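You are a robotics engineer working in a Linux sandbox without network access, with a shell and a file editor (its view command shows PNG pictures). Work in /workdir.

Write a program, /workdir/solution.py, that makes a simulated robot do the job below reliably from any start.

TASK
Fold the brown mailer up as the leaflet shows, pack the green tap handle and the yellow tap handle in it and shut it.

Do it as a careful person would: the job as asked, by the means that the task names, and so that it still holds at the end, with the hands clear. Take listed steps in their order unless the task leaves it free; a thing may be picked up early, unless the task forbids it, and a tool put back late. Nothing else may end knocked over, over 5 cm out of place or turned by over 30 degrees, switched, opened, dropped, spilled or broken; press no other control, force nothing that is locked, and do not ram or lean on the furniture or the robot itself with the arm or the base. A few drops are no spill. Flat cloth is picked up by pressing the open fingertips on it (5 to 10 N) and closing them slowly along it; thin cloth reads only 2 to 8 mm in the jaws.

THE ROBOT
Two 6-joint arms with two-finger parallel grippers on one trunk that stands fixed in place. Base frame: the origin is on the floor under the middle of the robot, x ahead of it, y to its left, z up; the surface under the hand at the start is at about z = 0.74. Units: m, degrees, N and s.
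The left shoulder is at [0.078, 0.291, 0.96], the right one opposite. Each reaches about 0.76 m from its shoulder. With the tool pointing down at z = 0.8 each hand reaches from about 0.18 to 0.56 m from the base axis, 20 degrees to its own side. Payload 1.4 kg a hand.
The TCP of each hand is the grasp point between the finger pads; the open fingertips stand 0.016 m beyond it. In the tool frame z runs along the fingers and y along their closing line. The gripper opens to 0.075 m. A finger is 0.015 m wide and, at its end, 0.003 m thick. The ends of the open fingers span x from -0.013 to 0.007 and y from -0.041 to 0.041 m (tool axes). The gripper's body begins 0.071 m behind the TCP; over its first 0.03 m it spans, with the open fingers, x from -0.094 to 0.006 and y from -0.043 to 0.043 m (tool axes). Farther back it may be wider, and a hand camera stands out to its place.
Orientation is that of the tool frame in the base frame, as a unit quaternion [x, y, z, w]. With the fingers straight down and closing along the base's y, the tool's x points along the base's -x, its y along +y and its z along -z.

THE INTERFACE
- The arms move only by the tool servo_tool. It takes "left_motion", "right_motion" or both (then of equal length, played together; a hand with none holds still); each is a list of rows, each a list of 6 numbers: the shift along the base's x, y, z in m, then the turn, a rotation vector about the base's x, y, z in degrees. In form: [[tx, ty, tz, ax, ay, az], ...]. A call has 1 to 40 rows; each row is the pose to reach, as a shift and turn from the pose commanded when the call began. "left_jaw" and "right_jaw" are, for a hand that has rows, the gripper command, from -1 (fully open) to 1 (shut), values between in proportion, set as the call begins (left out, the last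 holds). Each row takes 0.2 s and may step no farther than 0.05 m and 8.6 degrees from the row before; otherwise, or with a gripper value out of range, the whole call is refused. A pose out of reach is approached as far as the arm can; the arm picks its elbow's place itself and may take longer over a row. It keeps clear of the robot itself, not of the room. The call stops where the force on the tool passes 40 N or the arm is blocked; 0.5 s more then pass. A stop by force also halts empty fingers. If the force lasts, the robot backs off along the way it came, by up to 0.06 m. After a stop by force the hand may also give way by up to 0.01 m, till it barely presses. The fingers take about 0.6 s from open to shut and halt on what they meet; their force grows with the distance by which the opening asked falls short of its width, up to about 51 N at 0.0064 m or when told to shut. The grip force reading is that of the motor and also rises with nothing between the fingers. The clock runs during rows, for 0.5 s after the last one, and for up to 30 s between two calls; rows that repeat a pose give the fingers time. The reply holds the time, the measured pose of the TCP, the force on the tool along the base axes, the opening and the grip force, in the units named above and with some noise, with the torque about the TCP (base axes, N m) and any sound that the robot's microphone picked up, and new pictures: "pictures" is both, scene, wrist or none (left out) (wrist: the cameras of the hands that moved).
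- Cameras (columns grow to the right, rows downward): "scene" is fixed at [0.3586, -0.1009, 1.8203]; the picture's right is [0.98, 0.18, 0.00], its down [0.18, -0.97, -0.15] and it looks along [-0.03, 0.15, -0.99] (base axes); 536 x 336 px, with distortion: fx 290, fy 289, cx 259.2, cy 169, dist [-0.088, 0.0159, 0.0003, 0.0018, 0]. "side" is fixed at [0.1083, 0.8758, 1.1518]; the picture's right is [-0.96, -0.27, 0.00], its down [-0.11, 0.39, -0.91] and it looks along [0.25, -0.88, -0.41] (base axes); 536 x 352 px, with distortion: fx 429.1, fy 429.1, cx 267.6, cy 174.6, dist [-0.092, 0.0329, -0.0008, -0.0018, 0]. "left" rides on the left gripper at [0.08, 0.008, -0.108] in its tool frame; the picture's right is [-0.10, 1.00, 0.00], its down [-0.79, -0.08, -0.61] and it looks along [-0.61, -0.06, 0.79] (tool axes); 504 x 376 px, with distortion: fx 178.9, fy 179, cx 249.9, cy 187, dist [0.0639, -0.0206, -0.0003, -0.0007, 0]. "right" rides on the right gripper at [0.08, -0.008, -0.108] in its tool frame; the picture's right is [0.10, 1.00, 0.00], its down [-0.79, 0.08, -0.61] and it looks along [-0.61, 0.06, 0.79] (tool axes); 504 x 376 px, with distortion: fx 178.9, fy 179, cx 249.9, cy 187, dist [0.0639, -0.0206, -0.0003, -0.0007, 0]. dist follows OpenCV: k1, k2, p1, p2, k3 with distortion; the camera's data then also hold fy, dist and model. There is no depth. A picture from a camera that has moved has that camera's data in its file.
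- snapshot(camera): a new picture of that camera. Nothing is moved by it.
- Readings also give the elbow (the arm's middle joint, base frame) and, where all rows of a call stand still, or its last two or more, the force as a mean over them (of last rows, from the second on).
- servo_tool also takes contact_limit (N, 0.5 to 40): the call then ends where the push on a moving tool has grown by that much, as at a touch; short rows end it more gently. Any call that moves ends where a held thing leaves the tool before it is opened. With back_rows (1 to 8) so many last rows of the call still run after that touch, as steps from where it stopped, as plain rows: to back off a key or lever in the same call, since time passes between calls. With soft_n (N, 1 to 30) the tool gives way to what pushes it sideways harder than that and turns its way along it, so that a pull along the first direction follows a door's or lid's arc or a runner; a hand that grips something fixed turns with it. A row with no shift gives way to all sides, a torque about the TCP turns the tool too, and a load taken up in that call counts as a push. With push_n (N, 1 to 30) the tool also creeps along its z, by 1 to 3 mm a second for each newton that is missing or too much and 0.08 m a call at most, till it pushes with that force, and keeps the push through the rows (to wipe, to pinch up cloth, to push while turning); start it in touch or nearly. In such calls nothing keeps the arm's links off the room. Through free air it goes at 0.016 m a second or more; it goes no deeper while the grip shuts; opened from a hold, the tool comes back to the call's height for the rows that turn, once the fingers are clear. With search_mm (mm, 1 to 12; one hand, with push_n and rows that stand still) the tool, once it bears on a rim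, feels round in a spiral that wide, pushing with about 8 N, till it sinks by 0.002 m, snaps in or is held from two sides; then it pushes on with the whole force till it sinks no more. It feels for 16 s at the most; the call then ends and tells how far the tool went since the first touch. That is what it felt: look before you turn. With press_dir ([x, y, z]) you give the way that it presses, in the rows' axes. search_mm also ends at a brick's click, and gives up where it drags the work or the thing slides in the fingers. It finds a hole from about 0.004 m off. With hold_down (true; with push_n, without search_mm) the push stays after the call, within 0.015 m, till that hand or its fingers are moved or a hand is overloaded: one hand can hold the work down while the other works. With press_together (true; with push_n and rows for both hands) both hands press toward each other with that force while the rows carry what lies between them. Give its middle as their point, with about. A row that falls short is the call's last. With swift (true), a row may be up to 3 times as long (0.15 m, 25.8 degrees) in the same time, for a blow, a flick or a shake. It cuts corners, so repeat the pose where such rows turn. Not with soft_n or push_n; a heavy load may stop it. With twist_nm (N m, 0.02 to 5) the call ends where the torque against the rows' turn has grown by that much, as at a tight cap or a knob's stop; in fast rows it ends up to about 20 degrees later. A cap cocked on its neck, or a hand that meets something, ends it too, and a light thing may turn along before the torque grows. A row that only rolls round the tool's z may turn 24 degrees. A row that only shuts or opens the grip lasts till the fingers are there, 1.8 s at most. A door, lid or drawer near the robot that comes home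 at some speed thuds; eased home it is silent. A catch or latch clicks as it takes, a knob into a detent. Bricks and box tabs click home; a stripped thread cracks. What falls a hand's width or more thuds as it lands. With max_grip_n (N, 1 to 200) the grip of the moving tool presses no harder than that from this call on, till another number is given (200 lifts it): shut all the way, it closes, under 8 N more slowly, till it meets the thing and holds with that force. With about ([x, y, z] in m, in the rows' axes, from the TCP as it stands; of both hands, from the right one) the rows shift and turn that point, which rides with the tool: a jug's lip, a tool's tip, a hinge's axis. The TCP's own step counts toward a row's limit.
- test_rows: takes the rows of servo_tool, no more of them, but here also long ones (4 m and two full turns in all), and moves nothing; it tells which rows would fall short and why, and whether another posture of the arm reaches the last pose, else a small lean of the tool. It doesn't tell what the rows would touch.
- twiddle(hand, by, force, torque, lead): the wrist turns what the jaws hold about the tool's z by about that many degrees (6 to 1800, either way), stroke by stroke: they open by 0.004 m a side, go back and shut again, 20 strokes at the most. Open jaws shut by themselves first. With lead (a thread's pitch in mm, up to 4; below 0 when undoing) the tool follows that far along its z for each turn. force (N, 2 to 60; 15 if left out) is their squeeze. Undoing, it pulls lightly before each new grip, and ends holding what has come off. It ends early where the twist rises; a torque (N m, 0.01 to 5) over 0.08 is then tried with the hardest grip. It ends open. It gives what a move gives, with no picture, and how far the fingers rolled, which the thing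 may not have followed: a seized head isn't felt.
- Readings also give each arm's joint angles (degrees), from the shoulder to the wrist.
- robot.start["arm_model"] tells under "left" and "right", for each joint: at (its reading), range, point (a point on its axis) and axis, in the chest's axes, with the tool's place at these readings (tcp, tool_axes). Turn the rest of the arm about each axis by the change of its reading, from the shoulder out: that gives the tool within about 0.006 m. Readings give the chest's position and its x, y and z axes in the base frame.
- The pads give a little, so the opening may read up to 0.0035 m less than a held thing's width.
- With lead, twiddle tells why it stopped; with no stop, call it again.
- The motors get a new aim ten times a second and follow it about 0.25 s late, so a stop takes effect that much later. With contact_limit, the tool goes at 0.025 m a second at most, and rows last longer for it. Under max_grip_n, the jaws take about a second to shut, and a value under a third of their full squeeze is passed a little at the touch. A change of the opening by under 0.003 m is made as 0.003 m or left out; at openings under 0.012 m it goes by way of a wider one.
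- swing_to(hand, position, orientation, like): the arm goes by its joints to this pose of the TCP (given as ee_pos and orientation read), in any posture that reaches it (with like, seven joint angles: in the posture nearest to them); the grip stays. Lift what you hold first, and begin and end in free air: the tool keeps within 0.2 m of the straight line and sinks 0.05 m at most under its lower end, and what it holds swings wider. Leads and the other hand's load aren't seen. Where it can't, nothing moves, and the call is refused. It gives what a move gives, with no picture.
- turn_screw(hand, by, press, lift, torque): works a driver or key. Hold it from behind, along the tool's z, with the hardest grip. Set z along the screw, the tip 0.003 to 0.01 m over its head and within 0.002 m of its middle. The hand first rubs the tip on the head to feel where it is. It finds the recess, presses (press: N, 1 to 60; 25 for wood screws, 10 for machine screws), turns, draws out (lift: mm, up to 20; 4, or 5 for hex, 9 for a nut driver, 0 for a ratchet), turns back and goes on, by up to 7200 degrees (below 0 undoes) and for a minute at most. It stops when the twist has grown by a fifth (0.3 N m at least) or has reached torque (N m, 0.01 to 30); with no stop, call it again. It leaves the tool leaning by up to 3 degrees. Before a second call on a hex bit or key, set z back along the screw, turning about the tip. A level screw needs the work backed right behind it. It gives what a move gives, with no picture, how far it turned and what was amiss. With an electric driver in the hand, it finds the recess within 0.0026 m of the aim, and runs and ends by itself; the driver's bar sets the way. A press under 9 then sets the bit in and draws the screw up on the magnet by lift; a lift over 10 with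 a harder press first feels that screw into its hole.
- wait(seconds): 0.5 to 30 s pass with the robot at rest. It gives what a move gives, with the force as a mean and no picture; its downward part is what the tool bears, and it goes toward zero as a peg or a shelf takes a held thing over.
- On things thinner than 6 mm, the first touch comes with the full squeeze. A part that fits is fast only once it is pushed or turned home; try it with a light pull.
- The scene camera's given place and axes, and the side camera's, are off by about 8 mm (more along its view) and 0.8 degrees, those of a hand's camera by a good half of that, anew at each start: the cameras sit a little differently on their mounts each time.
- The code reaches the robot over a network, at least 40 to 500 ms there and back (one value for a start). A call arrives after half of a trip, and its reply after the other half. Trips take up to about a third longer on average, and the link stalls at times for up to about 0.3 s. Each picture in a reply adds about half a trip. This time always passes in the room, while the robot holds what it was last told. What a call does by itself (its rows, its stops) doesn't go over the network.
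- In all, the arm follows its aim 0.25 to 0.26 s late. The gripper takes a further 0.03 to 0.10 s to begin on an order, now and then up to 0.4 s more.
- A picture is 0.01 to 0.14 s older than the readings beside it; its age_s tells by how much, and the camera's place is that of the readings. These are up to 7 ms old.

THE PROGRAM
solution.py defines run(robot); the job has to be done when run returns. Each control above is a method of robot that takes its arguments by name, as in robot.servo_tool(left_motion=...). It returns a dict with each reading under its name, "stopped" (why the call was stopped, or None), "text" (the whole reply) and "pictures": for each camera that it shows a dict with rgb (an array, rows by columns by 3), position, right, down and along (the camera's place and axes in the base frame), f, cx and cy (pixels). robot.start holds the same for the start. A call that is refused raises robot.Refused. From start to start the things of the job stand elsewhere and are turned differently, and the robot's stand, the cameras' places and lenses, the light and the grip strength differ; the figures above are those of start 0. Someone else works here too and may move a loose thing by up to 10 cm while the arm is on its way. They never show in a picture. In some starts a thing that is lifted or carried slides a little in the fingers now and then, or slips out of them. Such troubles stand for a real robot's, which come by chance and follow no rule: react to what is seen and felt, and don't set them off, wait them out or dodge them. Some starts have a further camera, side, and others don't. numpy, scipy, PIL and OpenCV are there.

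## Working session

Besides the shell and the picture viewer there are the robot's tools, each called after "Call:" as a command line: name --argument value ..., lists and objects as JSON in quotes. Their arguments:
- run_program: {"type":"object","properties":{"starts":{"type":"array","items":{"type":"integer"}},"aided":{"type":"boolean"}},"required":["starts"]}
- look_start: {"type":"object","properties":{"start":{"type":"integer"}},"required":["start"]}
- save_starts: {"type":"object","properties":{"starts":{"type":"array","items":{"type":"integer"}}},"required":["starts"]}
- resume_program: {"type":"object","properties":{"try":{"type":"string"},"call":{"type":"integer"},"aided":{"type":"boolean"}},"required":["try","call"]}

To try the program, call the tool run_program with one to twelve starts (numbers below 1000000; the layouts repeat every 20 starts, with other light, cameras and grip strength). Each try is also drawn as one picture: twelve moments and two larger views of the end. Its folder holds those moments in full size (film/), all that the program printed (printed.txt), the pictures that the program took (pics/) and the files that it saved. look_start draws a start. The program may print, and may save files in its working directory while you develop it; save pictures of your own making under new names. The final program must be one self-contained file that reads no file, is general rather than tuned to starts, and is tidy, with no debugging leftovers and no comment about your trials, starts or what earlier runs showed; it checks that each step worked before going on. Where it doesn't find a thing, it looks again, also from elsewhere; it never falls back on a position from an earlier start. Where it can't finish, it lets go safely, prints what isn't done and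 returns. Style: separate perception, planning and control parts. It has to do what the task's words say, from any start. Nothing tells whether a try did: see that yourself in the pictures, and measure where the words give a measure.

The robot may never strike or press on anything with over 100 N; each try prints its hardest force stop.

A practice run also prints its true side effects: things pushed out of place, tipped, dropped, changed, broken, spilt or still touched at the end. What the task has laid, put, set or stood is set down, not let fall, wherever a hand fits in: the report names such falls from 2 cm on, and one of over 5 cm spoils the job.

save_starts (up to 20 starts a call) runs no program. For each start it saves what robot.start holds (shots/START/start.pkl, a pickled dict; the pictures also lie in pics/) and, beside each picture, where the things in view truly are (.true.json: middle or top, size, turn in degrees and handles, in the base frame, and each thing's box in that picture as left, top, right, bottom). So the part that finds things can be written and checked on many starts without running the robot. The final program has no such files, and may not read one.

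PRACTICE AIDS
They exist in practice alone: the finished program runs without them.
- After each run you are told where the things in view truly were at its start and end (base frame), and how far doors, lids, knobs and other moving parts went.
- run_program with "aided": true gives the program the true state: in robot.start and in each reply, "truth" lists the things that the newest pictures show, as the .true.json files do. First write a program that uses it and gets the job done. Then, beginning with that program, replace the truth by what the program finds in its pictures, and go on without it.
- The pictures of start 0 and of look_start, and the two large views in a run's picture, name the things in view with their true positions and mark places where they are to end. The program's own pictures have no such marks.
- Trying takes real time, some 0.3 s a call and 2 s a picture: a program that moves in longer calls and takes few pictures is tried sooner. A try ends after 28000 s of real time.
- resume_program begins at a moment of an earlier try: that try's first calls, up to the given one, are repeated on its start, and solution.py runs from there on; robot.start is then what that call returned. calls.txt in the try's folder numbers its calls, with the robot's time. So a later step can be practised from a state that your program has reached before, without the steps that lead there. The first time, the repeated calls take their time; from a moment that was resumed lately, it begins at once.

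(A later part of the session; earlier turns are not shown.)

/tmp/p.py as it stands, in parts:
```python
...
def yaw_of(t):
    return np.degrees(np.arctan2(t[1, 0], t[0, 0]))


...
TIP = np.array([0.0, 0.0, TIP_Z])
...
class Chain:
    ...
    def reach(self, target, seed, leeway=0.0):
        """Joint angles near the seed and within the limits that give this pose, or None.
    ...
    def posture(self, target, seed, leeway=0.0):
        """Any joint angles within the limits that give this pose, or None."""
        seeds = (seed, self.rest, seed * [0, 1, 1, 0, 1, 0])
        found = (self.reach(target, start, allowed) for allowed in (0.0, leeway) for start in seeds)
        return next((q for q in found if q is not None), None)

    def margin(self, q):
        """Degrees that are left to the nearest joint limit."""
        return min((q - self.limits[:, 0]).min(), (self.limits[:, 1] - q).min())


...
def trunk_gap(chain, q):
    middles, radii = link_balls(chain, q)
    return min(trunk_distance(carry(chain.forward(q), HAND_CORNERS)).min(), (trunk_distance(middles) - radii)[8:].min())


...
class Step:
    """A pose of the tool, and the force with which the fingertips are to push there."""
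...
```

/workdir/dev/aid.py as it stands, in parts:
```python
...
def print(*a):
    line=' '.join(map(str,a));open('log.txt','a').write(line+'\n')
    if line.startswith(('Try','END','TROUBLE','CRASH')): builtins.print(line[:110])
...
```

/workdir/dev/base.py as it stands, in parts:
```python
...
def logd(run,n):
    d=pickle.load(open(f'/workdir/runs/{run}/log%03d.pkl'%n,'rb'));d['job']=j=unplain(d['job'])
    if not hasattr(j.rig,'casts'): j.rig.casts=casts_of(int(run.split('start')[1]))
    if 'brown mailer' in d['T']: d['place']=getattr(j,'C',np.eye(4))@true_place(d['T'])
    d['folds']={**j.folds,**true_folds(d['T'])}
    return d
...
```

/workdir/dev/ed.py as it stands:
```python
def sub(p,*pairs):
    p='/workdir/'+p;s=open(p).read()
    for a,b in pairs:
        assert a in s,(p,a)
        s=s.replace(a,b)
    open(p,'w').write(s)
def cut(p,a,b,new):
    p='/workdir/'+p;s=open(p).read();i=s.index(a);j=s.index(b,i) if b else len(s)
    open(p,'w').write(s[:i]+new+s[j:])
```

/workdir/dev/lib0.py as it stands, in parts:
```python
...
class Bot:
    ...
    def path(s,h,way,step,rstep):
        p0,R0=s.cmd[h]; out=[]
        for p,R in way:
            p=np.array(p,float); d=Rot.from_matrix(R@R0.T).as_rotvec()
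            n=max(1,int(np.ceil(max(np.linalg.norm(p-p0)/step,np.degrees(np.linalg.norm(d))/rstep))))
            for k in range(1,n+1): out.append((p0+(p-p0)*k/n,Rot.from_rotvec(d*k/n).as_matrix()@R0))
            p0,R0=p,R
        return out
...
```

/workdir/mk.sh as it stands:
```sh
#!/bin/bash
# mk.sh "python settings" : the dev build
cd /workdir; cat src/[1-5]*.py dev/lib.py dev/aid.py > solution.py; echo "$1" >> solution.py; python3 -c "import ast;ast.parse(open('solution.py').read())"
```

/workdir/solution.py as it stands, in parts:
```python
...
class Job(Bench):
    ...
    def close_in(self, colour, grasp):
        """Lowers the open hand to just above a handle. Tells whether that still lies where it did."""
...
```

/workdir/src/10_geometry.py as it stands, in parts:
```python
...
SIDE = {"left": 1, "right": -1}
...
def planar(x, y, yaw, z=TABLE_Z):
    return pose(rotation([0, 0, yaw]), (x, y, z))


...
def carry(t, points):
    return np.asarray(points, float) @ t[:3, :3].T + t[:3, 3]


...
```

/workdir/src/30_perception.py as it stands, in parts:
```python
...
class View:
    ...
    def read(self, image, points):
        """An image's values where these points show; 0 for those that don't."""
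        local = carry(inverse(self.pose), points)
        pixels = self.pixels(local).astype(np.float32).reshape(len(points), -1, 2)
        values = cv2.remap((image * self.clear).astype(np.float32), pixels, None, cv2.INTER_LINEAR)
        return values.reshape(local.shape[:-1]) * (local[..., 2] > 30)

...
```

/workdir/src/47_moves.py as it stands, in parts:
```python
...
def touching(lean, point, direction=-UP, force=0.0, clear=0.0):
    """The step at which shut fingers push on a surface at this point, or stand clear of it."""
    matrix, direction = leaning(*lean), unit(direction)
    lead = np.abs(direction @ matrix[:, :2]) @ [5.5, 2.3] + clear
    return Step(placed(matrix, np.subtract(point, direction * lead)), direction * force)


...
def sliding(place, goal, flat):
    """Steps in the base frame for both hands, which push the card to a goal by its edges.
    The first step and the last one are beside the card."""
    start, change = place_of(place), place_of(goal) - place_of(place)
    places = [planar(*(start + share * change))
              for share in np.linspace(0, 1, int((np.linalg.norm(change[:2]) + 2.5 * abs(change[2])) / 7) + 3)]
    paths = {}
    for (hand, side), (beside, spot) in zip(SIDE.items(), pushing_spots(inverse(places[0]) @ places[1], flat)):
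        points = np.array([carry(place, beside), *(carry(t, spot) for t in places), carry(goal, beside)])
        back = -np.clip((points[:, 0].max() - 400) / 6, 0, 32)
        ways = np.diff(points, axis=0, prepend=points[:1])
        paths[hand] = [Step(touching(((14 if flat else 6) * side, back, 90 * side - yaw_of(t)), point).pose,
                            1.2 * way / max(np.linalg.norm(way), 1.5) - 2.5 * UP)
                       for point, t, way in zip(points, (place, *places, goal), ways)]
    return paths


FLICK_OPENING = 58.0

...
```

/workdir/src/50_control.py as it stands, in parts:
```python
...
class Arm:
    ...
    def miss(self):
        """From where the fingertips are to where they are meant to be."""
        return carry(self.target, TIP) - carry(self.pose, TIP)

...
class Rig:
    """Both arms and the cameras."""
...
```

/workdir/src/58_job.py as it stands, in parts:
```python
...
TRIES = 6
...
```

View /workdir/v/s.png

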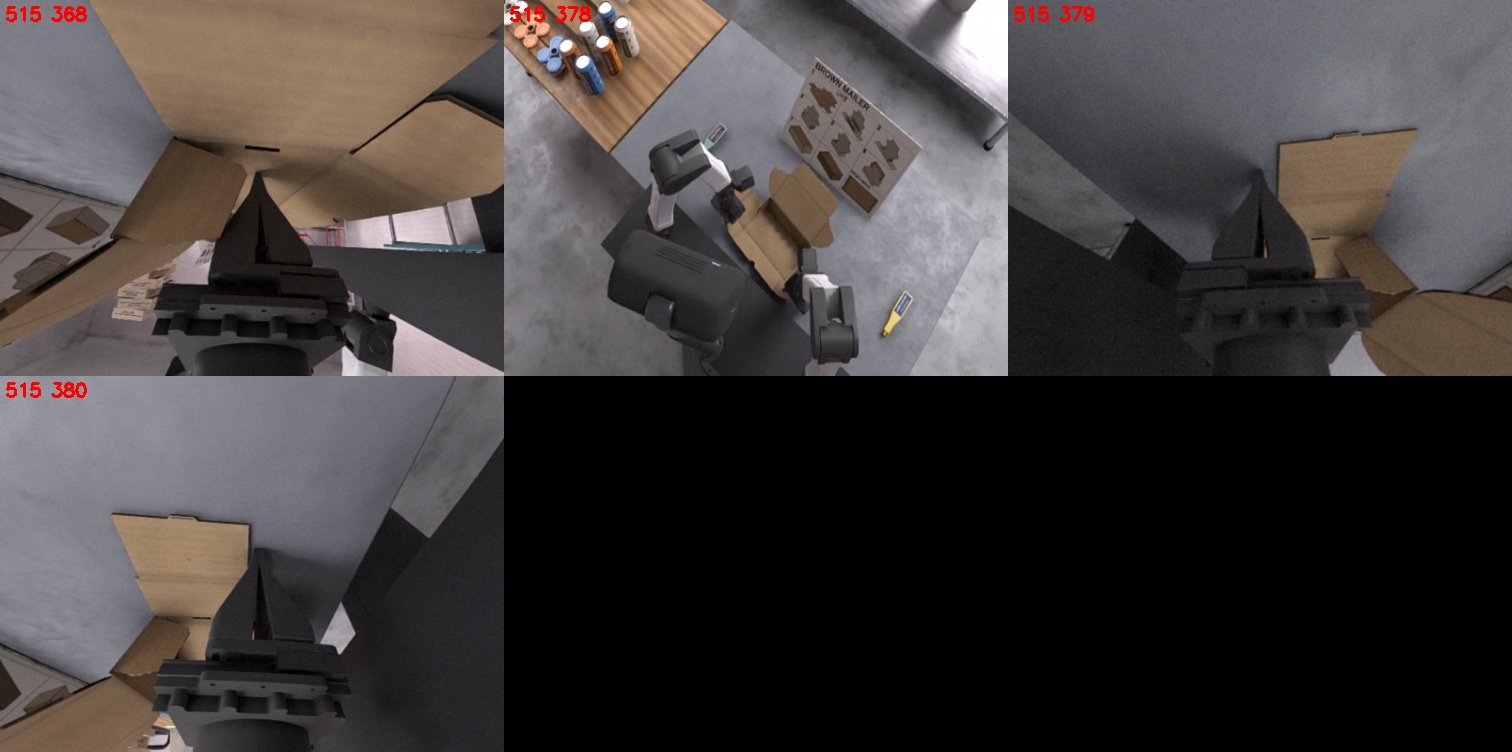

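```bash
cd /workdir; sed -n 85,108p src/47_moves.py; cat src/50_control.py
```

```text
        stride = turn_about(pivot, np.degrees(15 * lever / (lever ** 2 + FRICTION_RADIUS ** 2)) * UP)
        end, points = place, [carry(place, spot - 22 * inward), carry(place, spot - 4 * inward)]
        while len(points) < 14 and fits(end @ stride):
            end = end @ stride
            points.append(carry(end, spot - 4 * inward))
            found.append((np.array(points + [carry(end, spot - 12 * inward)]), end))
    centre = pose(None, BLANK_MIDDLE)
    return sorted(found, key=lambda nudge: apart(nudge[1] @ centre, goal @ centre))


SLIDING_TOLERANCES = np.array([7.0, 16.0, 2.5])


def pushing_spots(motion, flat):
    """Two spots at the card's edge, each after the one beside it at which the fingertip comes down.
    In the notches beside the wings, the fingertips cage the flat blank; else they push on the side flaps."""
    if flat:
        return np.array([[(120, 135 * s, 0), (114, 113 * s, 0)] for s in (1, -1)])
    speeds = np.array([carry(motion, (0, 205 * s, 0))[0] for s in (1, -1)])
    return np.array([[(x * way, 205 * s, 0) for x in (60.7, 49.7)]
                     for s, way in zip((1, -1), np.where(speeds + 0.4 * speeds[::-1] > 0, -1, 1))])


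def sliding(place, goal, flat):
# ======================================================================================
# Control
# ======================================================================================

FRICTION_LAG = np.array([0.48, 0.5, 0.6, 0.85, 0.85, 0.85])
LAG_PER_TORQUE = np.array([0.1, 0.125, 0.09, 0.25, 1.2, 0.0]) / 1000
UNBORNE_WEIGHT = 0.03
JOINT_STIFFNESS = np.array([70.0, 70.0, 70.0, 20.0, 20.0, 10.0]) * 1000
ROW_SHIFT, ROW_TURN, MOST_ROWS = 48.0, 8.3, 40


def read_pose(reply, hand):
    x, y, z, w = unit(reply[f"{hand}_orientation"])
    v = np.array([x, y, z])
    matrix = (w * w - v @ v) * np.eye(3) + 2 * np.outer(v, v) + 2 * w * np.cross(np.eye(3), v)
    return pose(matrix, np.array(reply[f"{hand}_ee_pos"]) * 1000)


class Arm:
    """One arm: its readings, its errors as far as they are known, and what it was last told."""

    def __init__(self, name, start):
        self.name = name
        chest = pose(np.array(start["chest axes"]).T, np.array(start["chest position"]) * 1000)
        self.chain = self.nominal = Chain(start["arm_model"][name], chest)
        self.mount = self.given_mount = inverse(read_pose(start, name)) @ camera_pose(start["pictures"][name])
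        self.lags = np.array([FRICTION_LAG, FRICTION_LAG])
        self.read(start)
        self.give_in()

    def read(self, reply):
        coarse = np.array(reply[f"{self.name}_joint angles"])[JOINTS]
        fine = self.nominal.solve(read_pose(reply, self.name), coarse)
        self.q = coarse if fine is None or np.abs(fine - coarse).max() > 1 else fine
        self.opening = reply[f"{self.name}_gripper_width"] * 1000

    def give_in(self):
        """The robot has taken the measured pose as its command."""
        self.aim, self.goal, self.push = self.q.copy(), self.q.copy(), np.zeros(3)

    @property
    def pose(self):
        return self.chain.forward(self.q)

    @property
    def target(self):
        return self.chain.forward(self.goal)

    @property
    def parts(self):
        return arm_parts(self.chain, self.q, self.opening)

    @property
    def miss(self):
        """From where the fingertips are to where they are meant to be."""
        return carry(self.target, TIP) - carry(self.pose, TIP)

    def trace(self, steps):
        """Joint readings that put the true tool at each step's pose."""
        goals = [self.goal]
        for step in steps:
            goals.append(self.chain.reach(step.pose, goals[-1], LEEWAY))
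            if goals[-1] is None:
                raise Unreachable(f"the {self.name} arm cannot reach a pose that it needs")
        return np.array(goals[1:])

    def bend(self, q, push):
        """How far the soft joints must be commanded beyond their place to push with this force,
        and by how much more their friction then makes them trail."""
        torque, weight = self.chain.jacobian(q, TIP)[1][:3].T @ push, self.chain.weight(q)
        return (np.degrees((torque - UNBORNE_WEIGHT * weight) / JOINT_STIFFNESS),
                LAG_PER_TORQUE * np.abs(torque - weight))

    def push_for(self, shift):
        """The force with which the soft joints resist this shift of the fingertips."""
        jacobian = self.chain.jacobian(self.q, TIP)[1][:3]
        return np.linalg.solve(jacobian / JOINT_STIFFNESS @ jacobian.T, shift)

    def lead(self, goals, steps, linger):
        """Commands for the rows: ahead of the goal by the friction's lag while a joint moves."""
        aims, bend = [], self.bend(self.goal, self.push)[0]
        was = self.goal if np.any(self.push) else self.q
        for goal, step in zip(goals, steps):
            before, (bend, lag) = bend, self.bend(goal, step.push)
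            way = np.clip((goal - was) / 0.04 + np.clip((bend - before) / 0.1, -1, 1), -1, 1)
            aims.append(goal + bend + way * (lag + np.where(way > 0, *self.lags)))
            was = goal
        aims += [aims[-1]] * linger + [was + bend]
        limits = self.chain.limits
        return np.clip([self.kept_off(aim) for aim in aims], limits[:, 0] + 0.3, limits[:, 1] - 0.3), way

    def kept_off(self, aim):
        """The command, moved ahead if it lies in the space that the robot keeps free before its trunk."""
        short = 4.0 - trunk_gap(self.nominal, aim)
        moved = self.nominal.solve(shifted(self.nominal.forward(aim), (short, 0, 0)), aim) if short > 0 else None
        return aim if moved is None else moved

    def learn(self, way):
        """After a move through free air, what is left of each joint's error is a lag misjudged."""
        for j in np.flatnonzero(np.abs(way) == 1):
            row = 0 if way[j] > 0 else 1
            self.lags[row, j] += 0.5 * np.clip((self.goal[j] - self.q[j]) * way[j], -0.4, 0.4)
        self.lags = np.clip(self.lags, 0, FRICTION_LAG + 0.9)


class Rig:
    """Both arms and the cameras."""

    def __init__(self, robot):
        self.robot = robot
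        self.reply = robot.start
        self.clicks = 0
        self.adrift = set()
        self.scene = camera_pose(robot.start["pictures"]["scene"])
        self.casts = {camera: colour_cast(picture["rgb"]) for camera, picture in robot.start["pictures"].items()}
        self.arms = {hand: Arm(hand, robot.start) for hand in HANDS}

    def call(self, control, **arguments):
        self.reply = getattr(self.robot, control)(**arguments)
        self.clicks += "click" in self.reply["text"]
        for arm in self.arms.values():
            arm.read(self.reply)
        return self.reply

    def look(self, camera):
        """A new picture, with what the arms cover left out of account."""
        view = View(self.robot.snapshot(camera=camera)["pictures"][camera], self.casts[camera])
        if camera in self.arms:
            arm = self.arms[camera]
            joints = arm.nominal.solve(view.given @ inverse(arm.given_mount), arm.q)
            view.joints = arm.q if joints is None else joints
            view.opening, view.pose = arm.opening, arm.chain.forward(view.joints) @ arm.mount
        else:
            view.pose = self.scene
        view.hide([part for arm in self.arms.values() for part in arm.parts])
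        return view

    def move(self, paths, speed=30.0, spin=6.0, jaws=None, linger=1, free=False, **options):
        """Takes the hands along their paths of steps together; speed and spin are for one row."""
        steps = {hand: subdivide(Step(self.arms[hand].target, self.arms[hand].push), path, speed, spin)
                 for hand, path in paths.items()}
        count = max(map(len, steps.values()))
        aims, goals, ways = {}, {}, {}
        for hand, own in steps.items():
            arm = self.arms[hand]
            goals[hand] = arm.trace(own)
            aims[hand], ways[hand] = arm.lead(goals[hand], own, linger + count - len(own))
        for hand, opening in (jaws or {}).items():
            options[f"{hand}_jaw"] = float(np.clip(1 - 2 * opening / JAW_SPAN, -1, 1))
        self.play(aims, options)
        for hand, own in steps.items():
            arm = self.arms[hand]
            arm.goal, arm.push = goals[hand][-1], own[-1].push
            if free:
                arm.learn(ways[hand])

    def paced(self, rows):
        """The rows, with more between them wherever one step would be too long."""
        last, out = {hand: self.arms[hand].aim for hand in rows[0]}, []
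        for row in rows:
            parts = max(row_count(*map(self.arms[hand].nominal.forward, (last[hand], row[hand])),
                                  ROW_SHIFT, ROW_TURN, (0, 0, 0)) for hand in row)
            out += [{hand: last[hand] + (row[hand] - last[hand]) * (k + 1) / parts for hand in row}
                    for k in range(parts)]
            last = row
        return out

    def play(self, aims, options):
        """Sends joint commands as rows. A stop because card has slid off the fingers is no trouble,
        but the robot then takes the places of both hands as their commands."""
        rows = [dict(zip(aims, row)) for row in zip(*aims.values())]
        while rows:
            rows = self.paced(rows)
            chunk, rows = rows[:MOST_ROWS], rows[MOST_ROWS:]
            for hand in chunk[0]:
                arm = self.arms[hand]
                origin = arm.nominal.forward(arm.aim)
                options[f"{hand}_motion"] = [
                    [*(t[:3, 3] - origin[:3, 3]) / 1000, *rotation_vector(t[:3, :3] @ origin[:3, :3].T)]
                    for t in (arm.nominal.forward(row[hand]) for row in chunk)]
                arm.aim = chunk[-1][hand]
            before = {hand: arm.q for hand, arm in self.arms.items()}
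            reply = self.call("servo_tool", **options)
            if "left the tool" in (reply["stopped"] or ""):
                held = {hand: arm.aim for hand, arm in self.arms.items()}
                rows = [{**held, **row} for row in chunk[int(re.search(r"row (\d+)", reply["stopped"])[1]) - 1:] + rows]
                for hand, arm in self.arms.items():
                    arm.aim = arm.q if hand in chunk[0] else before[hand]
                    self.adrift.add(hand)
            elif reply["stopped"] or "out of reach" in reply["text"]:
                for hand in HANDS if reply["stopped"] else chunk[0]:
                    self.arms[hand].give_in()
                    self.adrift.add(hand)
                raise Trouble(f"a move ended early: {reply['stopped'] or 'out of reach'}")

    def anchor(self, hand):
        """After a move that ended early, makes sure of a free hand's command by giving it anew."""
        if hand in self.adrift:
            arm = self.arms[hand]
            arm.give_in()
            self.call("swing_to", hand=hand, position=self.reply[f"{hand}_ee_pos"],
                      orientation=self.reply[f"{hand}_orientation"], like=self.reply[f"{hand}_joint angles"])
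            self.adrift.remove(hand)

    def follow(self, paths, speed=5.0, most=8.0, rows=2, gain=(0.8, 0.8, 0.8)):
        """Takes hands along paths against a load, pushing harder, up to a limit, wherever they fall behind."""
        steps = {hand: subdivide(Step(self.arms[hand].target, self.arms[hand].push), path, speed, 6.0)
                 for hand, path in paths.items()}
        extra = {hand: np.zeros(3) for hand in paths}
        for first in range(0, max(map(len, steps.values())), rows):
            self.move({hand: [Step(step.pose, step.push + extra[hand]) for step in own[first:first + rows]]
                       for hand, own in steps.items() if first < len(own)})
            for hand in paths:
                extra[hand] += gain * self.arms[hand].push_for(self.arms[hand].miss * np.sign(gain))
                extra[hand] *= min(1.0, most / (np.linalg.norm(extra[hand]) + 1e-9))

    def settle(self, *hands, within=0.7):
        """Nudges hands that are in free air until they are where they are meant to be."""
        for _ in range(3):
            off = [hand for hand in hands if np.linalg.norm(self.arms[hand].miss) > within]
            if not off:
                return
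            self.move({hand: [Step(self.arms[hand].target)] for hand in off}, linger=2, free=True)

    def grip(self, hand, opening, **options):
        """Opens or shuts the fingers while the arm holds still."""
        self.call("servo_tool", **{f"{hand}_motion": [[0.0] * 6] * 2,
                                   f"{hand}_jaw": float(np.clip(1 - 2 * opening / JAW_SPAN, -1, 1))}, **options)
```

```bash
cd /workdir; cat dev/aid.py
```

```text
class Spy:
    """keeps the newest pictures and truth"""
    def __init__(s,robot): s.r=robot;s.start=robot.start;s.Refused=robot.Refused;s.pics={};s.T={};s.calls=0;s.t=0
    def __getattr__(s,n):
        def f(**k):
            r=getattr(s.r,n)(**k);s.calls+=1;s.t=r.get('time_s',s.t)
            if n=='snapshot':
                c=k['camera'];p=dict(r['pictures'][c]);p['rgb']=cv2.imencode('.png',np.asarray(p['rgb'],np.uint8))[1];s.pics[c]=p;s.T.update(truth(r))
            if n!='snapshot' and 'click' in r['text']: print('  CLICK',s.calls,[l[:90] for l in r['text'].split('\n') if 'click' in l])
            if n=='snapshot': pass
            elif r.get('stopped'): print('  STOP',r['stopped'][:100])
            elif 'out of reach' in r['text']: print('  REACH',[l for l in r['text'].split('\n') if 'reach' in l])
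            return r
        return f
def short(folds,was=None):
    return ' '.join(f"{AB[k]}={a:.0f}" for k,a in folds.items() if abs(a-(was or {}).get(k,0))>(1.6 if was else .6))
def caller():
    fs=[f.name for f in traceback.extract_stack() if hasattr(Job,f.name) and f.name not in('survey','measure','look','go','follow','__init__','peek')]
    return fs[-1] if fs else '?'
class Traced(Rig):
    def move(s,paths,*a,**k):
        Rig.move(s,paths,*a,**k)
        if not k.get('free') and 'job' in NOW: NOW['job'].peek(list(paths)[0])
NOW={}
class Aided(Job):
    C=np.eye(4);n=0;last={}
    def log(s,kind,**d):
        spy=s.rig.robot;s.n+=1
        pickle.dump(dict(kind=kind,by=caller(),job=plain(s),pics=dict(spy.pics),T=dict(spy.T),**d),open('log%03d.pkl'%s.n,'wb'));spy.pics={};spy.T={}
    def calibrate(s):
        spy=s.rig.robot;look=s.rig.look;V=[]
        def keep(c): v=look(c);V.append((c,spy.pics[c],v.joints,v.opening));return v
        s.rig.look=keep;before=plain(s.place)
        try: Job.calibrate(s)
        finally: del s.rig.look;s.log('cal',views=V,before=before)
        s.rig.look('scene')
        if 'brown mailer' in spy.T:
            t=true_place(spy.T);s.C=s.place@inverse(t);print('cal: place off',place_of(s.place)-place_of(t),'leaflet',place_of(s.leaflet))
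    def measure(s,views,changed):
        spy=s.rig.robot;T=dict(spy.T);s.log('survey',changed=changed);F=true_folds(T);was=s.place;t0=time.process_time()
        place,folds,fit=track(views,s.place,s.folds,changed,s.locked)
        e=place_of(place)-place_of(s.C@true_place(T)) if 'brown mailer' in T else np.full(3,np.nan)
        bad=' '.join(f"{AB[k]}~{folds[k]:.0f}/{a:.0f}" for k,a in F.items() if abs(folds[k]-a)>3.5)
        print(f"{s.n} {caller()} c{spy.calls} {place_of(place).round(1).tolist()} d{(place_of(place)-place_of(was)).round().astype(int).tolist()} e{e.round(1).tolist()} fit{fit:.0f}",short(F,s.last),'|',bad);s.last={**s.last,**F}
        if fit<50: raise Trouble("the pictures do not show the mailer as it should be")
        s.place,s.folds=place,folds
    def regauge(s,c,grasp):
        g=Job.regauge(s,c,grasp);T=s.rig.robot.T.get(c+' tap handle');a=s.rig.arms[HANDLES[c]]
        if T: print('  regauge',c,round(g[0,3],1),'true',(inverse(s.C@planar(T['centre'][0]*1000,T['centre'][1]*1000,T['yaw']))@a.pose)[:2,3].round(1),'o',round(a.opening,1))
        return g
    def peek(s,hand,force=False):
        if caller() not in TRACE and not force: return
        spy=s.rig.robot;spy.T={}
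        for c in PEEK or (hand,): spy.snapshot(camera=c)
        F=true_folds(spy.T);P=place_of(inverse(s.place)@s.C@true_place(spy.T)).round() if 'brown mailer' in spy.T else np.zeros(3)
        I=lambda v:','.join(str(int(round(x))) for x in v);a=s.rig.arms[hand]
        print(f'  c{spy.calls}',hand[0],I(carry(s.local(hand,True),TIP)),'m'+I(a.miss),'p'+I(a.push),f'o{a.opening:.0f}','box'+I(P) if np.abs(P).max()>0 else '',short(F,s.last));s.last={**s.last,**F}
    def locate(s,c):
        Job.locate(s,c);T=s.rig.robot.T.get(c+' tap handle');s.log('handle',colour=c)
        if T: print(f'{s.n} {c}',place_of(s.handles[c]).round().tolist(),'off',wrap(place_of(s.handles[c])-place_of(s.C@planar(T['centre'][0]*1000,T['centre'][1]*1000,T['yaw']))).round(1).tolist())
    def close_in(s,c,grasp):
        r=Job.close_in(s,c,grasp);print('  close_in',c,r);return r
    def nudge_blank(s):
        Job.nudge_blank(s);T=s.rig.robot.T
        print('  nudged',place_of(s.place).round(),place_of(s.C@true_place(T)).round() if 'brown mailer' in T else '')
    def poke(s,hand,points,*a):
        r=Job.poke(s,hand,points,*a)
        if r: print('  poked',hand,points[0].round(),points[-1].round())
        return r
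    def pinch(s,hand,what,*a):
        try: Job.pinch(s,hand,what,*a)
        finally: print('  pinch',what,round(s.rig.arms[hand].opening,1))
    def release(s):
        e=sys.exc_info()[1];print('  at',[f'{f.name}:{f.lineno}' for f in traceback.extract_tb(e.__traceback__)][1:]) if e else 0
        spy=s.rig.robot;spy.T={}
        for c in ('scene',*HANDS): spy.snapshot(camera=c)
        print('  state',short(true_folds(spy.T)));s.log('fail');Job.release(s)
import sys,builtins
def print(*a):
    line=' '.join(map(str,a));open('log.txt','a').write(line+'\n')
    if line.startswith(('Try','END','TROUBLE','CRASH')): builtins.print(line[:110])
TRACE=();PEEK=HANDS;GOES=HANDS;RESUME=None;FRESH=0;BENT=();UNTIL=99
def run(robot):
    spy=Spy(robot);first=0
    if RESUME:
        d=pickle.load(open('/workdir/runs/%s/step%02d.pkl'%RESUME,'rb'));job=unplain(d['job']);job.rig.robot=spy;first=RESUME[1];spy.calls=d['calls']
    if RESUME: job.__dict__.setdefault('bent',set(BENT))
    if RESUME and FRESH:
        job.holds={};job.rig.reply=robot.start;spy.calls=FRESH;NOW['job']=job
        for h,a in job.rig.arms.items(): a.read(robot.start);a.give_in();a.lags=np.array([FRICTION_LAG]*2)+.1;job.rig.adrift.add(h);job.rig.anchor(h)
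        job.folds.update({h+" "+k:v for h in BENT for k,v in (("top",48),("inner",45))});job.take_stock(STEPS[first][2])
    if RESUME: pass
    else: job=Aided(Traced(spy))
    NOW["job"]=job
    for k,(what,step,worked) in list(enumerate(STEPS))[first:UNTIL]:
        if k>first:
            job.rig.call('wait',seconds=0.5);pickle.dump(dict(job=plain(job),calls=spy.calls),open('step%02d.pkl'%k,'wb'))
        print(f'== {k} {what} call {spy.calls} t {spy.t:.0f}')
        try:
            if not persist(job,what,getattr(Aided,step.__name__),worked): print('TROUBLE',k,what);return
        except Exception as e:
            print('CRASH',k,repr(e));print(traceback.format_exc());return
    print('END t',spy.t)
def slide_peek(s,hand,force=False):
    if caller() not in TRACE: return
    spy=s.rig.robot;spy.T={};spy.snapshot(camera='scene')
    if 'brown mailer' not in spy.T: spy.snapshot(camera='left')
    t=s.C@true_place(spy.T);I=lambda v:','.join(str(int(round(x))) for v_ in [v] for x in v_)
    print(f'  c{spy.calls}',place_of(t).round(1).tolist(),*[f"{h[0]} {I(carry(inverse(t)@a.pose,(1.5,0,TIP_Z)))} m{I(a.miss)} p{I(a.push)}" for h,a in s.rig.arms.items()])
```

```bash
cd /workdir; cat > /tmp/x.txt <<'EOF'
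UNTIL=7;TRIES=2;RESUME=('117_start515',6)
_call=Rig.call
def call_(s,control,**k):
    r=_call(s,control,**k)
    if s.robot.calls<380:
        for h,a in s.arms.items(): print('   ',s.robot.calls,h,carry(a.pose,TIP).round(),a.miss.round(),a.q.round(),r[h+'_wrist_force'],r[h+'_moment'],round(trunk_gap(a.nominal,a.q),1))
        if r['stopped']: print(r['text']);print(k)
    return r
Rig.call=call_
EOF
./mk.sh "$(cat /tmp/x.txt)"
```

```text
(no output)
```

Call:
resume_program --try "117_start515" --call 369 --aided true

```text
start 515: the program ran to its end; ended at 826 s after 79 calls; force stops 0; side effects: none; picture: runs/118_start515/film.png
truly, at the start (base frame, m): brown mailer middle [0.286, 0.115, 0.741], turned -98.0 degrees; green tap handle middle [0.249, 0.39, 0.749], turned 36.0 degrees; brown mailer inside top [0.29, 0.115, 0.743], turned -98.0 degrees; yellow tap handle middle [0.413, -0.214, 0.749], turned 37.0 degrees; brown mailer right outer wall middle [0.266, -0.017, 0.741], turned to -0.0 degrees (shut 90.0, open 0.0); brown mailer left outer wall middle [0.306, 0.248, 0.741], turned to -0.0 degrees (shut 90.0, open 0.0); brown mailer right wall top middle [0.261, -0.051, 0.741], turned to -0.0 degrees (shut 90.0, open 0.0); brown mailer left wall top middle [0.311, 0.281, 0.741], turned to -0.0 degrees (shut 90.0, open 0.0); brown mailer right inner wall middle [0.256, -0.083, 0.741], turned to -0.0 degrees (shut 90.0, open 0.0); brown mailer left back ear middle [0.384, 0.225, 0.741], turned to 0.0 degrees (shut 90.0, open 0.0); brown mailer right back ear middle [0.348, -0.018, 0.741], turned to 0.0 degrees (shut 90.0, open 0.0); brown mailer left inner wall middle [0.315, 0.314, 0.741], turned to -0.0 degrees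 (shut 90.0, open 0.0); brown mailer right front ear middle [0.188, 0.006, 0.741], turned to -0.0 degrees (shut 90.0, open 0.0); brown mailer left front ear middle [0.224, 0.248, 0.741], turned to -0.0 degrees (shut 90.0, open 0.0); brown mailer back wall middle [0.367, 0.103, 0.741], turned to -0.0 degrees (shut 90.0, open 0.0); brown mailer left lid wing middle [0.463, 0.205, 0.741], turned to 0.0 degrees (shut 90.0, open 0.0)
truly, at the end (base frame, m): brown mailer middle [0.427, 0.019, 0.741], turned -85.0 degrees; green tap handle middle [0.411, 0.41, 0.749], turned -1.0 degrees; brown mailer inside top [0.431, 0.02, 0.743], turned -85.0 degrees; yellow tap handle middle [0.408, -0.415, 0.749], turned -2.0 degrees; brown mailer left lid wing middle [0.527, 0.142, 0.83], turned to 0.1 degrees (shut 90.0, open 0.0); brown mailer right lid wing middle [0.54, -0.084, 0.837], turned to 22.2 degrees (shut 90.0, open 0.0); brown mailer left back ear middle [0.458, 0.122, 0.776], turned to 89.1 degrees (shut 90.0, open 0.0); brown mailer right back ear middle [0.474, -0.078, 0.776], turned to 87.3 degrees (shut 90.0, open 0.0); brown mailer right front ear middle [0.379, -0.107, 0.77], turned to -1.1 degrees (shut 90.0, open 0.0); brown mailer right wall top middle [0.441, -0.148, 0.742], turned to -0.1 degrees (shut 90.0, open 0.0); brown mailer right inner wall middle [0.444, -0.181, 0.742], turned to 0.0 degrees (shut 90.0, open 0.0); brown mailer left wall top middle [0.414, 0.187, 0.742], turned to -0.0 degrees (shut 90.0, open 0.0); brown mailer left inner wall middle [0.411, 0.22, 0.742], turned to 0.0 degrees (shut 90.0, open 0.0); brown mailer left front ear middle [0.36, 0.137, 0.77], turned to -1.1 degrees (shut 90.0, open 0.0); brown mailer right outer wall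 middle [0.438, -0.114, 0.742], turned to 0.1 degrees (shut 90.0, open 0.0); brown mailer left outer wall middle [0.417, 0.153, 0.742], turned to 0.0 degrees (shut 90.0, open 0.0)
truly, parts that move: brown mailer right outer wall turns from 90 (shut) to 0 (open) degrees: -0 at the start, -0 to 3.1 on the way, 0.1 at the end; brown mailer left outer wall turns from 90 (shut) to 0 (open) degrees: -0 at the start, -0 to 3.1 on the way, 0 at the end; brown mailer right wall top turns from 90 (shut) to 0 (open) degrees: -0 at the start, -0.1 to -0 on the way, -0.1 at the end; brown mailer left wall top turns from 90 (shut) to 0 (open) degrees: -0 at the start, -0.1 to -0 on the way, -0 at the end; brown mailer right inner wall turns from 90 (shut) to 0 (open) degrees: -0 at the start, -0 to 0.1 on the way, 0 at the end; brown mailer left back ear turns from 90 (shut) to 0 (open) degrees: 0 at the start, -31.2 to 168.8 on the way, 89.1 at the end; brown mailer right back ear turns from 90 (shut) to 0 (open) degrees: 0 at the start, -31.2 to 163.8 on the way, 87.3 at the end; brown mailer left inner wall turns from 90 (shut) to 0 (open) degrees: -0 at the start, -0 to 0.1 on the way, 0 at the end
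END t 825.6
```

```bash
cd /workdir; cat runs/118_start515/log.txt | cut -c1-260 | head -50
```

```text
== 6 raise the front wall call 369 t 0
    370 left [271. 239. 810.] [ 70. -40. 105.] [ 22.   1. 140.  36.  83. -74.] [0.8, 0.0, 0.2] [-0.01, 0.07, 0.01] 41.1
    370 right [294. -25. 744.] [3. 1. 3.] [ 42.  26. 135. -11.  68. -34.] [0.0, -1.5, 18.7] [-0.02, 0.02, 0.01] 67.2
    371 left [271. 238. 810.] [2. 1. 1.] [ 22.   1. 140.  36.  83. -74.] [0.7, -0.4, -0.2] [-0.02, 0.05, 0.01] 41.0
    371 right [299. -22. 814.] [ -1.  -2. -67.] [ 42.  14. 130.   6.  68. -35.] [1.2, -0.2, -0.7] [0.01, 0.02, 0.06] 71.4
    372 left [271. 238. 810.] [2. 1. 1.] [ 22.   1. 140.  36.  83. -74.] [1.1, 0.0, 0.5] [0.02, 0.02, 0.02] 41.0
    372 right [ 229. -160.  813.] [ 69. 136.  -1.] [ 43.   2. 138.  34.  85. -39.] [1.0, 1.7, -0.4] [0.01, 0.02, 0.04] 6.1
    373 left [269. 240. 748.] [ 4. -0. 63.] [ 22.  14. 145.  18.  83. -74.] [-0.2, -1.1, -0.3] [0.01, 0.06, 0.04] 39.9
    373 right [ 225. -164.  748.] [-8. -0. 63.] [ 43.  15. 144.  16.  85. -39.] [1.0, 0.8, -1.0] [-0.01, 0.02, 0.03] 3.3
    374 left [274. 239. 748.] [-1.  0.  1.] [ 22.  14. 145.  17.  83. -75.] [0.8, 0.5, -2.1] [0.0, -0.05, 0.02] 42.9
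    374 right [ 225. -165.  747.] [-8.  1.  1.] [ 43.  14. 144.  16.  86. -39.] [-0.3, 0.9, -0.4] [-0.01, 0.04, -0.01] 2.5
    375 left [272. 239. 748.] [1. 0. 1.] [ 22.  14. 145.  17.  83. -74.] [2.7, -0.9, -1.5] [-0.01, 0.04, 0.02] 41.6
    375 right [ 226. -164.  748.] [-9. -0.  1.] [ 43.  14. 144.  15.  86. -39.] [0.9, 0.9, -0.6] [0.0, -0.03, -0.02] 3.5
    376 left [274. 239. 749.] [-0. -0. -0.] [ 22.  13. 145.  17.  83. -75.] [-0.6, 0.3, -0.4] [0.01, -0.01, -0.03] 42.3
    376 right [ 222. -167.  748.] [-5.  2.  1.] [ 43.  14. 144.  16.  86. -38.] [-0.2, -1.0, -0.4] [-0.04, 0.01, 0.01] 0.5
    377 left [282. 239. 741.] [-9.  0.  8.] [ 21.  17. 143.  17.  82. -76.] [-1.0, 0.2, 0.6] [0.01, 0.04, 0.02] 52.1
    377 right [ 228. -164.  741.] [-11.   0.   8.] [ 42.  16. 144.  14.  85. -39.] [0.4, 0.4, -0.2] [0.01, 0.06, 0.01] 6.2
    378 left [298. 236. 741.] [-15.   2.  -0.] [ 20.  19. 140.  17.  82. -75.] [-0.3, -0.2, -0.1] [-0.02, -0.01, 0.03] 69.5
    378 right [ 250. -165.  740.] [-22.  -0.   0.] [ 39.  18. 141.  15.  85. -44.] [0.3, -0.8, -0.1] [-0.01, 0.04, -0.07] 27.7
    379 left [302. 237. 740.] [-6.  0.  1.] [ 20.  21. 137.  19.  82. -75.] [-2.5, 1.1, 2.4] [-0.05, -0.01, 0.03] 77.2
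    379 right [ 267. -169.  740.] [-19.   2.   1.] [ 36.  21. 137.  17.  85. -48.] [0.2, 1.6, 0.2] [-0.01, 0.03, -0.03] 45.9
25 slide c392 [396.5, 24.5, 4.9] d[-23, -5, 5] e[0.3, -0.0, 0.0] fit329  | 
26 slide c409 [413.7, 23.9, 2.1] d[-6, -1, 2] e[-0.4, 0.5, 0.3] fit337  | 
27 raise_front_wall c418 [412.6, 24.2, 2.3] d[-1, 0, 0] e[-1.6, 0.8, 0.4] fit202  | 
28 raise_front_wall c448 [419.8, 21.8, 4.9] d[7, -2, 3] e[0.7, 1.3, 0.0] fit347  | 
END t 825.6
```

```bash
cd /workdir; cat src/20_kinematics.py; grep -n "def touching" -B2 -A14 src/4*.py
```

```text
# ======================================================================================
# Kinematics
# ======================================================================================

JOINTS = [0, 1, 3, 4, 5, 6]
TIP_Z = 16.0
TIP = np.array([0.0, 0.0, TIP_Z])
LEEWAY = 8.0
JAW_SPAN = 75.0
LEAST_ELBOW = 20.0  # the arm is straight at 14 degrees


class Chain:
    """An arm's kinematics, from the model that the robot gives of itself."""

    def __init__(self, model, chest):
        self.rest = np.array(model["at"])[JOINTS]
        self.limits = np.array(model["range"], float)[JOINTS]
        self.limits[2, 0] = LEAST_ELBOW
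        self.points = carry(chest, np.array(model["point"])[JOINTS] * 1000)
        self.axes = unit(np.array(model["axis"])[JOINTS]) @ chest[:3, :3].T
        x, _, z = model["tool_axes"]
        self.tool = chest @ pose(axes(z, x), np.array(model["tcp"]) * 1000)

    def corrected(self, offsets):
        """The chain of an arm whose joints truly stand so far beyond their readings."""
        chain = copy(self)
        chain.rest = self.rest - offsets
        return chain

    def joints(self, q):
        """The tool's pose, and a point on each joint's axis and that axis."""
        r, t = np.eye(3), np.zeros(3)
        points, directions = np.empty((6, 3)), np.empty((6, 3))
        for i in range(6):
            points[i], directions[i] = r @ self.points[i] + t, r @ self.axes[i]
            r = r @ rotation(self.axes[i] * (q[i] - self.rest[i]))
            t = points[i] - r @ self.points[i]
        return pose(r, t) @ self.tool, points, directions

    def forward(self, q):
        return self.joints(q)[0]

    def jacobian(self, q, point=(0, 0, 0)):
        """Shift (mm) of a point of the tool and turn (radians) for a radian of each joint."""
        tool, points, directions = self.joints(q)
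        return tool, np.vstack([np.cross(directions, carry(tool, point) - points).T, directions.T])

    def weight(self, q):
        """Roughly the torque (N mm) that the arm's weight puts on each joint."""
        tool, points, directions = self.joints(q)
        middles = np.array([(points[1] + points[2]) / 2, (points[2] + points[3]) / 2, points[4],
                            carry(tool, (-30, 0, -100))])
        borne = np.arange(6)[:, None] <= [1, 2, 3, 5]
        return (np.cross(directions[:, None], middles - points[:, None])[..., 2] * borne) @ [-13.7, -9.8, -4.9, -7.8]

    def solve(self, target, seed):
        """Joint angles near the seed that give this pose, or None."""
        q = np.array(seed, float)
        weight = np.array([1, 1, 1, 200, 200, 200.0])
        for _ in range(40):
            tool, jacobian = self.jacobian(q)
            error = weight * np.r_[target[:3, 3] - tool[:3, 3],
                                   np.radians(rotation_vector(target[:3, :3] @ tool[:3, :3].T))]
            if np.abs(error).max() < 0.01:
                return q
            a = jacobian * weight[:, None]
            step = np.degrees(np.linalg.solve(a.T @ a + np.eye(6), a.T @ error))
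            q += step * min(1.0, 20.0 / np.abs(step).max())
        return None

    def reach(self, target, seed, leeway=0.0):
        """Joint angles near the seed and within the limits that give this pose, or None.
        At a limit the fingertips keep their place, and the tool may be turned by the leeway."""
        def errors(q):
            tool = self.forward(q)
            return np.r_[5 * (carry(tool, TIP) - carry(target, TIP)), rotation_vector(target @ inverse(tool))]

        q = self.solve(target, seed)
        if q is not None and self.margin(q) > 2:
            return q
        if leeway:
            low, high = (self.limits + [2, -2]).T
            fit = least_squares(errors, np.clip(seed, low + 0.1, high - 0.1), bounds=(low, high), max_nfev=30)
            return fit.x if np.linalg.norm(fit.fun) < leeway else None

    def posture(self, target, seed, leeway=0.0):
        """Any joint angles within the limits that give this pose, or None."""
        seeds = (seed, self.rest, seed * [0, 1, 1, 0, 1, 0])
        found = (self.reach(target, start, allowed) for allowed in (0.0, leeway) for start in seeds)
        return next((q for q in found if q is not None), None)

    def margin(self, q):
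        """Degrees that are left to the nearest joint limit."""
        return min((q - self.limits[:, 0]).min(), (self.limits[:, 1] - q).min())


def box_points(low, high, spacing=10.0):
    """Points on the faces of a box."""
    ticks = [np.linspace(a, b, max(2, int(round((b - a) / spacing)) + 1)) for a, b in zip(low, high)]
    grid = np.stack(np.meshgrid(*ticks), axis=-1).reshape(-1, 3)
    return grid[((grid == low) | (grid == high)).any(axis=1)]


def finger_points(opening):
    """Points on the finger on the tool's +y side, in the tool's frame."""
    profile = np.array([(16, -4, 2.3), (0, -19, 4.9), (-10, -29, 6.8), (-30, -50, 14), (-40, -68, 18.5),
                        (-50, -94, 23), (-58, -94, 24)])
    points = []
    for z in np.r_[np.arange(16, -10, -3.0), np.arange(-10, -59, -6.0)]:
        heel, thick = (np.interp(-z, -profile[:, 0], profile[:, k]) for k in (1, 2))
        for x in np.linspace(heel, 7, int((7 - heel) / (3 if z > -10 else 7)) + 2):
            points += [(x, opening / 2 + t, z) for t in (0, thick)]
    return np.array(points)


@lru_cache
def hand_parts(opening):
    """Points on each of the gripper's parts, in the tool's frame: fingers, body, motors, camera."""
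    angles, heights = lattice(np.arange(0, 360, 20), np.arange(-190, -85, 10)).T
    finger = finger_points(opening)
    return [finger, finger * [1, -1, 1], box_points((-94, -43, -88), (6, 43, -58)),
            np.c_[-44 + 30 * cos(angles), 30 * sin(angles), heights],
            box_points((-10, -12, -122), (70, 12, -106)), box_points((68, -20, -122), (94, 20, -95))]


def hand_cloud(opening):
    return np.vstack(hand_parts(round(opening)))


def link_balls(chain, q):
    """Middles and radii of balls that cover the arm's links and wrist motors."""
    _, points, directions = chain.joints(q)
    middles = [*np.linspace(points[1], points[2], 8), *np.linspace(points[2], points[3], 10),
               points[3] + 15 * directions[3], points[3] - 15 * directions[3],
               *(points[4] + reach * directions[4] for reach in (-40, -15, 10, 32))]
    return np.array(middles), np.array([45.0] * 8 + [40.0] * 12 + [38.0] * 4)


BALL = unit(box_points((-1, -1, -1), (1, 1, 1), 0.4))


def arm_parts(chain, q, opening):
    """Points on each of an arm's parts, in the base frame."""
    middles, radii = link_balls(chain, q)
    balls = middles[:, None] + radii[:, None, None] * BALL
    return ([carry(chain.forward(q), part) for part in hand_parts(round(opening))]
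            + [link.reshape(-1, 3) for link in np.split(balls, [8, 20])])


def trunk_distance(points):
    """Distance from the space that the robot keeps free before its trunk."""
    beyond = np.stack([points[:, 0] - 165.0, points[:, 2] - 915.0, np.abs(points[:, 1]) - 450.0], axis=1)
    return np.linalg.norm(np.maximum(beyond, 0), axis=1) + np.minimum(beyond.max(axis=1), 0)


HAND_CORNERS = hand_cloud(JAW_SPAN)[ConvexHull(hand_cloud(JAW_SPAN)).vertices]


def trunk_gap(chain, q):
    middles, radii = link_balls(chain, q)
    return min(trunk_distance(carry(chain.forward(q), HAND_CORNERS)).min(), (trunk_distance(middles) - radii)[8:].min())


src/47_moves.py-10-
src/47_moves.py-11-
src/47_moves.py:12:def touching(lean, point, direction=-UP, force=0.0, clear=0.0):
src/47_moves.py-13-    """The step at which shut fingers push on a surface at this point, or stand clear of it."""
src/47_moves.py-14-    matrix, direction = leaning(*lean), unit(direction)
src/47_moves.py-15-    lead = np.abs(direction @ matrix[:, :2]) @ [5.5, 2.3] + clear
src/47_moves.py-16-    return Step(placed(matrix, np.subtract(point, direction * lead)), direction * force)
src/47_moves.py-17-
src/47_moves.py-18-
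src/47_moves.py-19-def pushing(panel, folds, spot, lean, force=0.0, clear=0.0):
src/47_moves.py-20-    """The step at which shut fingers push on a panel's outer face, at a spot of the flat blank."""
src/47_moves.py-21-    t = panel_poses(folds)[panel]
src/47_moves.py-22-    return touching(lean, carry(t, [*spot, 0]), t[:3, 2], force, clear)
src/47_moves.py-23-
src/47_moves.py-24-
src/47_moves.py-25-def aside(hand):
src/47_moves.py-26-    """A pose in the base frame in which a hand is out of the way."""
```

```bash
cd /workdir; cat > /tmp/t.py <<'EOF'
import sys;sys.path.insert(0,'dev')
from base import *
d=logd('117_start515',24);j=d['job']
src=open('src/47_moves.py').read()
for k in (0,4,3):
  s=src[src.index('def sliding('):src.index('FLICK_OPENING =')]
  if k: s=s.replace("back = -np.clip(",f"back = np.clip((250 - points[:, 0].min()) / {k}, 0, 12) - np.clip(")
  exec(s)
  for st in [(305,29,-7.9),(312,0,-2.5),(292,40,-10),(292,-40,5),(338,0,-2.5)]:
    pl=planar(*st);P=sliding(pl,planar(426,st[1],0),False);o=[]
    for h,p in P.items():
        a=j.rig.arms[h];q=a.chain.posture(p[0].pose,np.array([30*-SIDE[h]*-1,15,140,15,85,-50.]),8)
        if q is None: o.append(None);continue
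        g=trunk_gap(a.nominal,q);m=[]
        for s_ in p:
            q=a.chain.reach(s_.pose,q,8);m.append(a.chain.margin(q))
        o.append((h,round(g),round(min(m),1)))
    print(k,st,o)
EOF
python3 /tmp/t.py
```

```text
0 (305, 29, -7.9) [('left', 42, np.float64(29.1)), ('right', -5, np.float64(28.8))]
0 (312, 0, -2.5) [('left', 37, np.float64(30.7)), ('right', 21, np.float64(27.6))]
0 (292, 40, -10) [('left', 34, np.float64(26.6)), ('right', -26, np.float64(28.2))]
0 (292, -40, 5) [('left', -9, np.float64(29.9)), ('right', 21, np.float64(22.9))]
0 (338, 0, -2.5) [('left', 63, np.float64(36.2)), ('right', 47, np.float64(33.0))]
4 (305, 29, -7.9) [('left', 42, np.float64(29.1)), ('right', 6, np.float64(35.6))]
4 (312, 0, -2.5) [('left', 37, np.float64(30.7)), ('right', 24, np.float64(29.3))]
4 (292, 40, -10) [('left', 34, np.float64(26.6)), ('right', -9, np.float64(37.2))]
4 (292, -40, 5) [('left', 4, np.float64(37.1)), ('right', 21, np.float64(23.0))]
4 (338, 0, -2.5) [('left', 63, np.float64(36.2)), ('right', 47, np.float64(33.0))]
3 (305, 29, -7.9) [('left', 42, np.float64(29.1)), ('right', 10, np.float64(38.0))]
3 (312, 0, -2.5) [('left', 37, np.float64(30.7)), ('right', 24, np.float64(29.9))]
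3 (292, 40, -10) [('left', 34, np.float64(26.6)), ('right', -9, np.float64(37.2))]
3 (292, -40, 5) [('left', 8, np.float64(39.6)), ('right', 21, np.float64(23.1))]
3 (338, 0, -2.5) [('left', 63, np.float64(36.2)), ('right', 47, np.float64(33.0))]
```

```bash
cd /workdir; python3 - <<'EOF'
import sys;sys.path.insert(0,'dev')
from ed import *
sub('src/47_moves.py',("        back = -np.clip((points[:, 0].max() - 400) / 6, 0, 32)\n",
"        ahead = np.clip((250 - points[:, 0].min()) / 3, 0, 14) - np.clip((points[:, 0].max() - 400) / 6, 0, 32)\n"),
("Step(touching(((14 if flat else 6) * side, back, 90 * side - yaw_of(t)), point).pose,","Step(touching(((14 if flat else 6) * side, ahead, 90 * side - yaw_of(t)), point).pose,"))
EOF
cat src/[1-5]*.py > /tmp/p.py; python3 dev/unused.py /tmp/p.py; awk 'length>120' /tmp/p.py | wc -l; cp /tmp/p.py solution.py; for d in runs/117_*; do echo $d $(grep -c "close_in.*False" $d/log.txt) $(grep -c "close_in.*True" $d/log.txt) $(grep shut_lid $d/log.txt | tail -1 | cut -c1-150) $(tail -1 $d/log.txt); done
```

```text
unused ['run']
twice []
attrs []
long []
0
runs/117_start512 0 4 65 shut_lid c932 [354.1, -4.1, 0.5] d[-1, 1, 0] e[-2.1, -0.4, -0.8] fit305 lid=91 tuck=88 | END t 1579.4
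runs/117_start513 0 4 66 shut_lid c946 [361.7, -1.3, 0.9] d[-2, -1, 1] e[-1.6, 0.2, -0.2] fit296 lid=91 tuck=88 | Rt~88/92 END t 1606.9
runs/117_start514 0 4 64 shut_lid c902 [364.5, -1.5, 1.5] d[-2, 1, 1] e[-2.5, -0.9, -0.4] fit269 lid=91 tuck=88 | lid~88/91 END t 1826.7
runs/117_start515 0 4 70 shut_lid c1025 [357.0, -1.9, 0.9] d[-2, 0, 0] e[-1.1, -0.4, 0.1] fit290 lid=91 tuck=88 | lid~87/91 Lt~88/92 END t 1772.8
runs/117_start516 0 4 66 shut_lid c950 [358.6, -3.7, 0.9] d[-1, 0, 1] e[-2.4, -0.7, 0.1] fit276 lid=91 tuck=88 | lid~87/91 END t 1642.0
runs/117_start517 0 4 65 shut_lid c917 [360.5, -0.5, 1.0] d[-1, -1, 2] e[-1.1, -1.2, 0.3] fit274 lid=91 tuck=88 | lid~87/91 END t 1586.4
runs/117_start518 0 5 75 shut_lid c1024 [358.2, 1.3, 1.2] d[-2, 0, 1] e[-1.4, -0.9, -0.1] fit291 lid=91 tuck=88 | lid~87/91 Lt~88/92 END t 1745.5
runs/117_start519 0 4 68 shut_lid c982 [360.8, 1.4, 1.1] d[-3, 0, 1] e[-0.7, -0.9, -0.8] fit280 lid=91 tuck=88 | lid~87/91 Rt~88/92 END t 2055.6
runs/117_start526 0 4 65 shut_lid c929 [361.4, 0.3, 1.3] d[-1, 0, 1] e[-3.2, -0.2, 0.1] fit287 lid=91 tuck=88 | lid~88/91 Lw~90/94 END t 1594.9
runs/117_start527 0 4 64 shut_lid c927 [362.0, -2.6, 1.1] d[0, 0, 1] e[-1.8, -0.3, 0.9] fit268 lid=91 tuck=88 | lid~87/91 END t 1637.6
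runs/117_start530 0 6 81 shut_lid c1242 [363.4, -1.2, 0.8] d[-1, 0, 1] e[-2.6, 0.2, -0.3] fit286 lid=92 tuck=88 | lid~88/92 END t 2358.0
runs/117_start533 0 4 67 shut_lid c958 [365.5, -0.5, 1.6] d[0, 0, 2] e[-2.0, -0.1, -0.3] fit309 lid=92 tuck=88 | END t 1764.3
```

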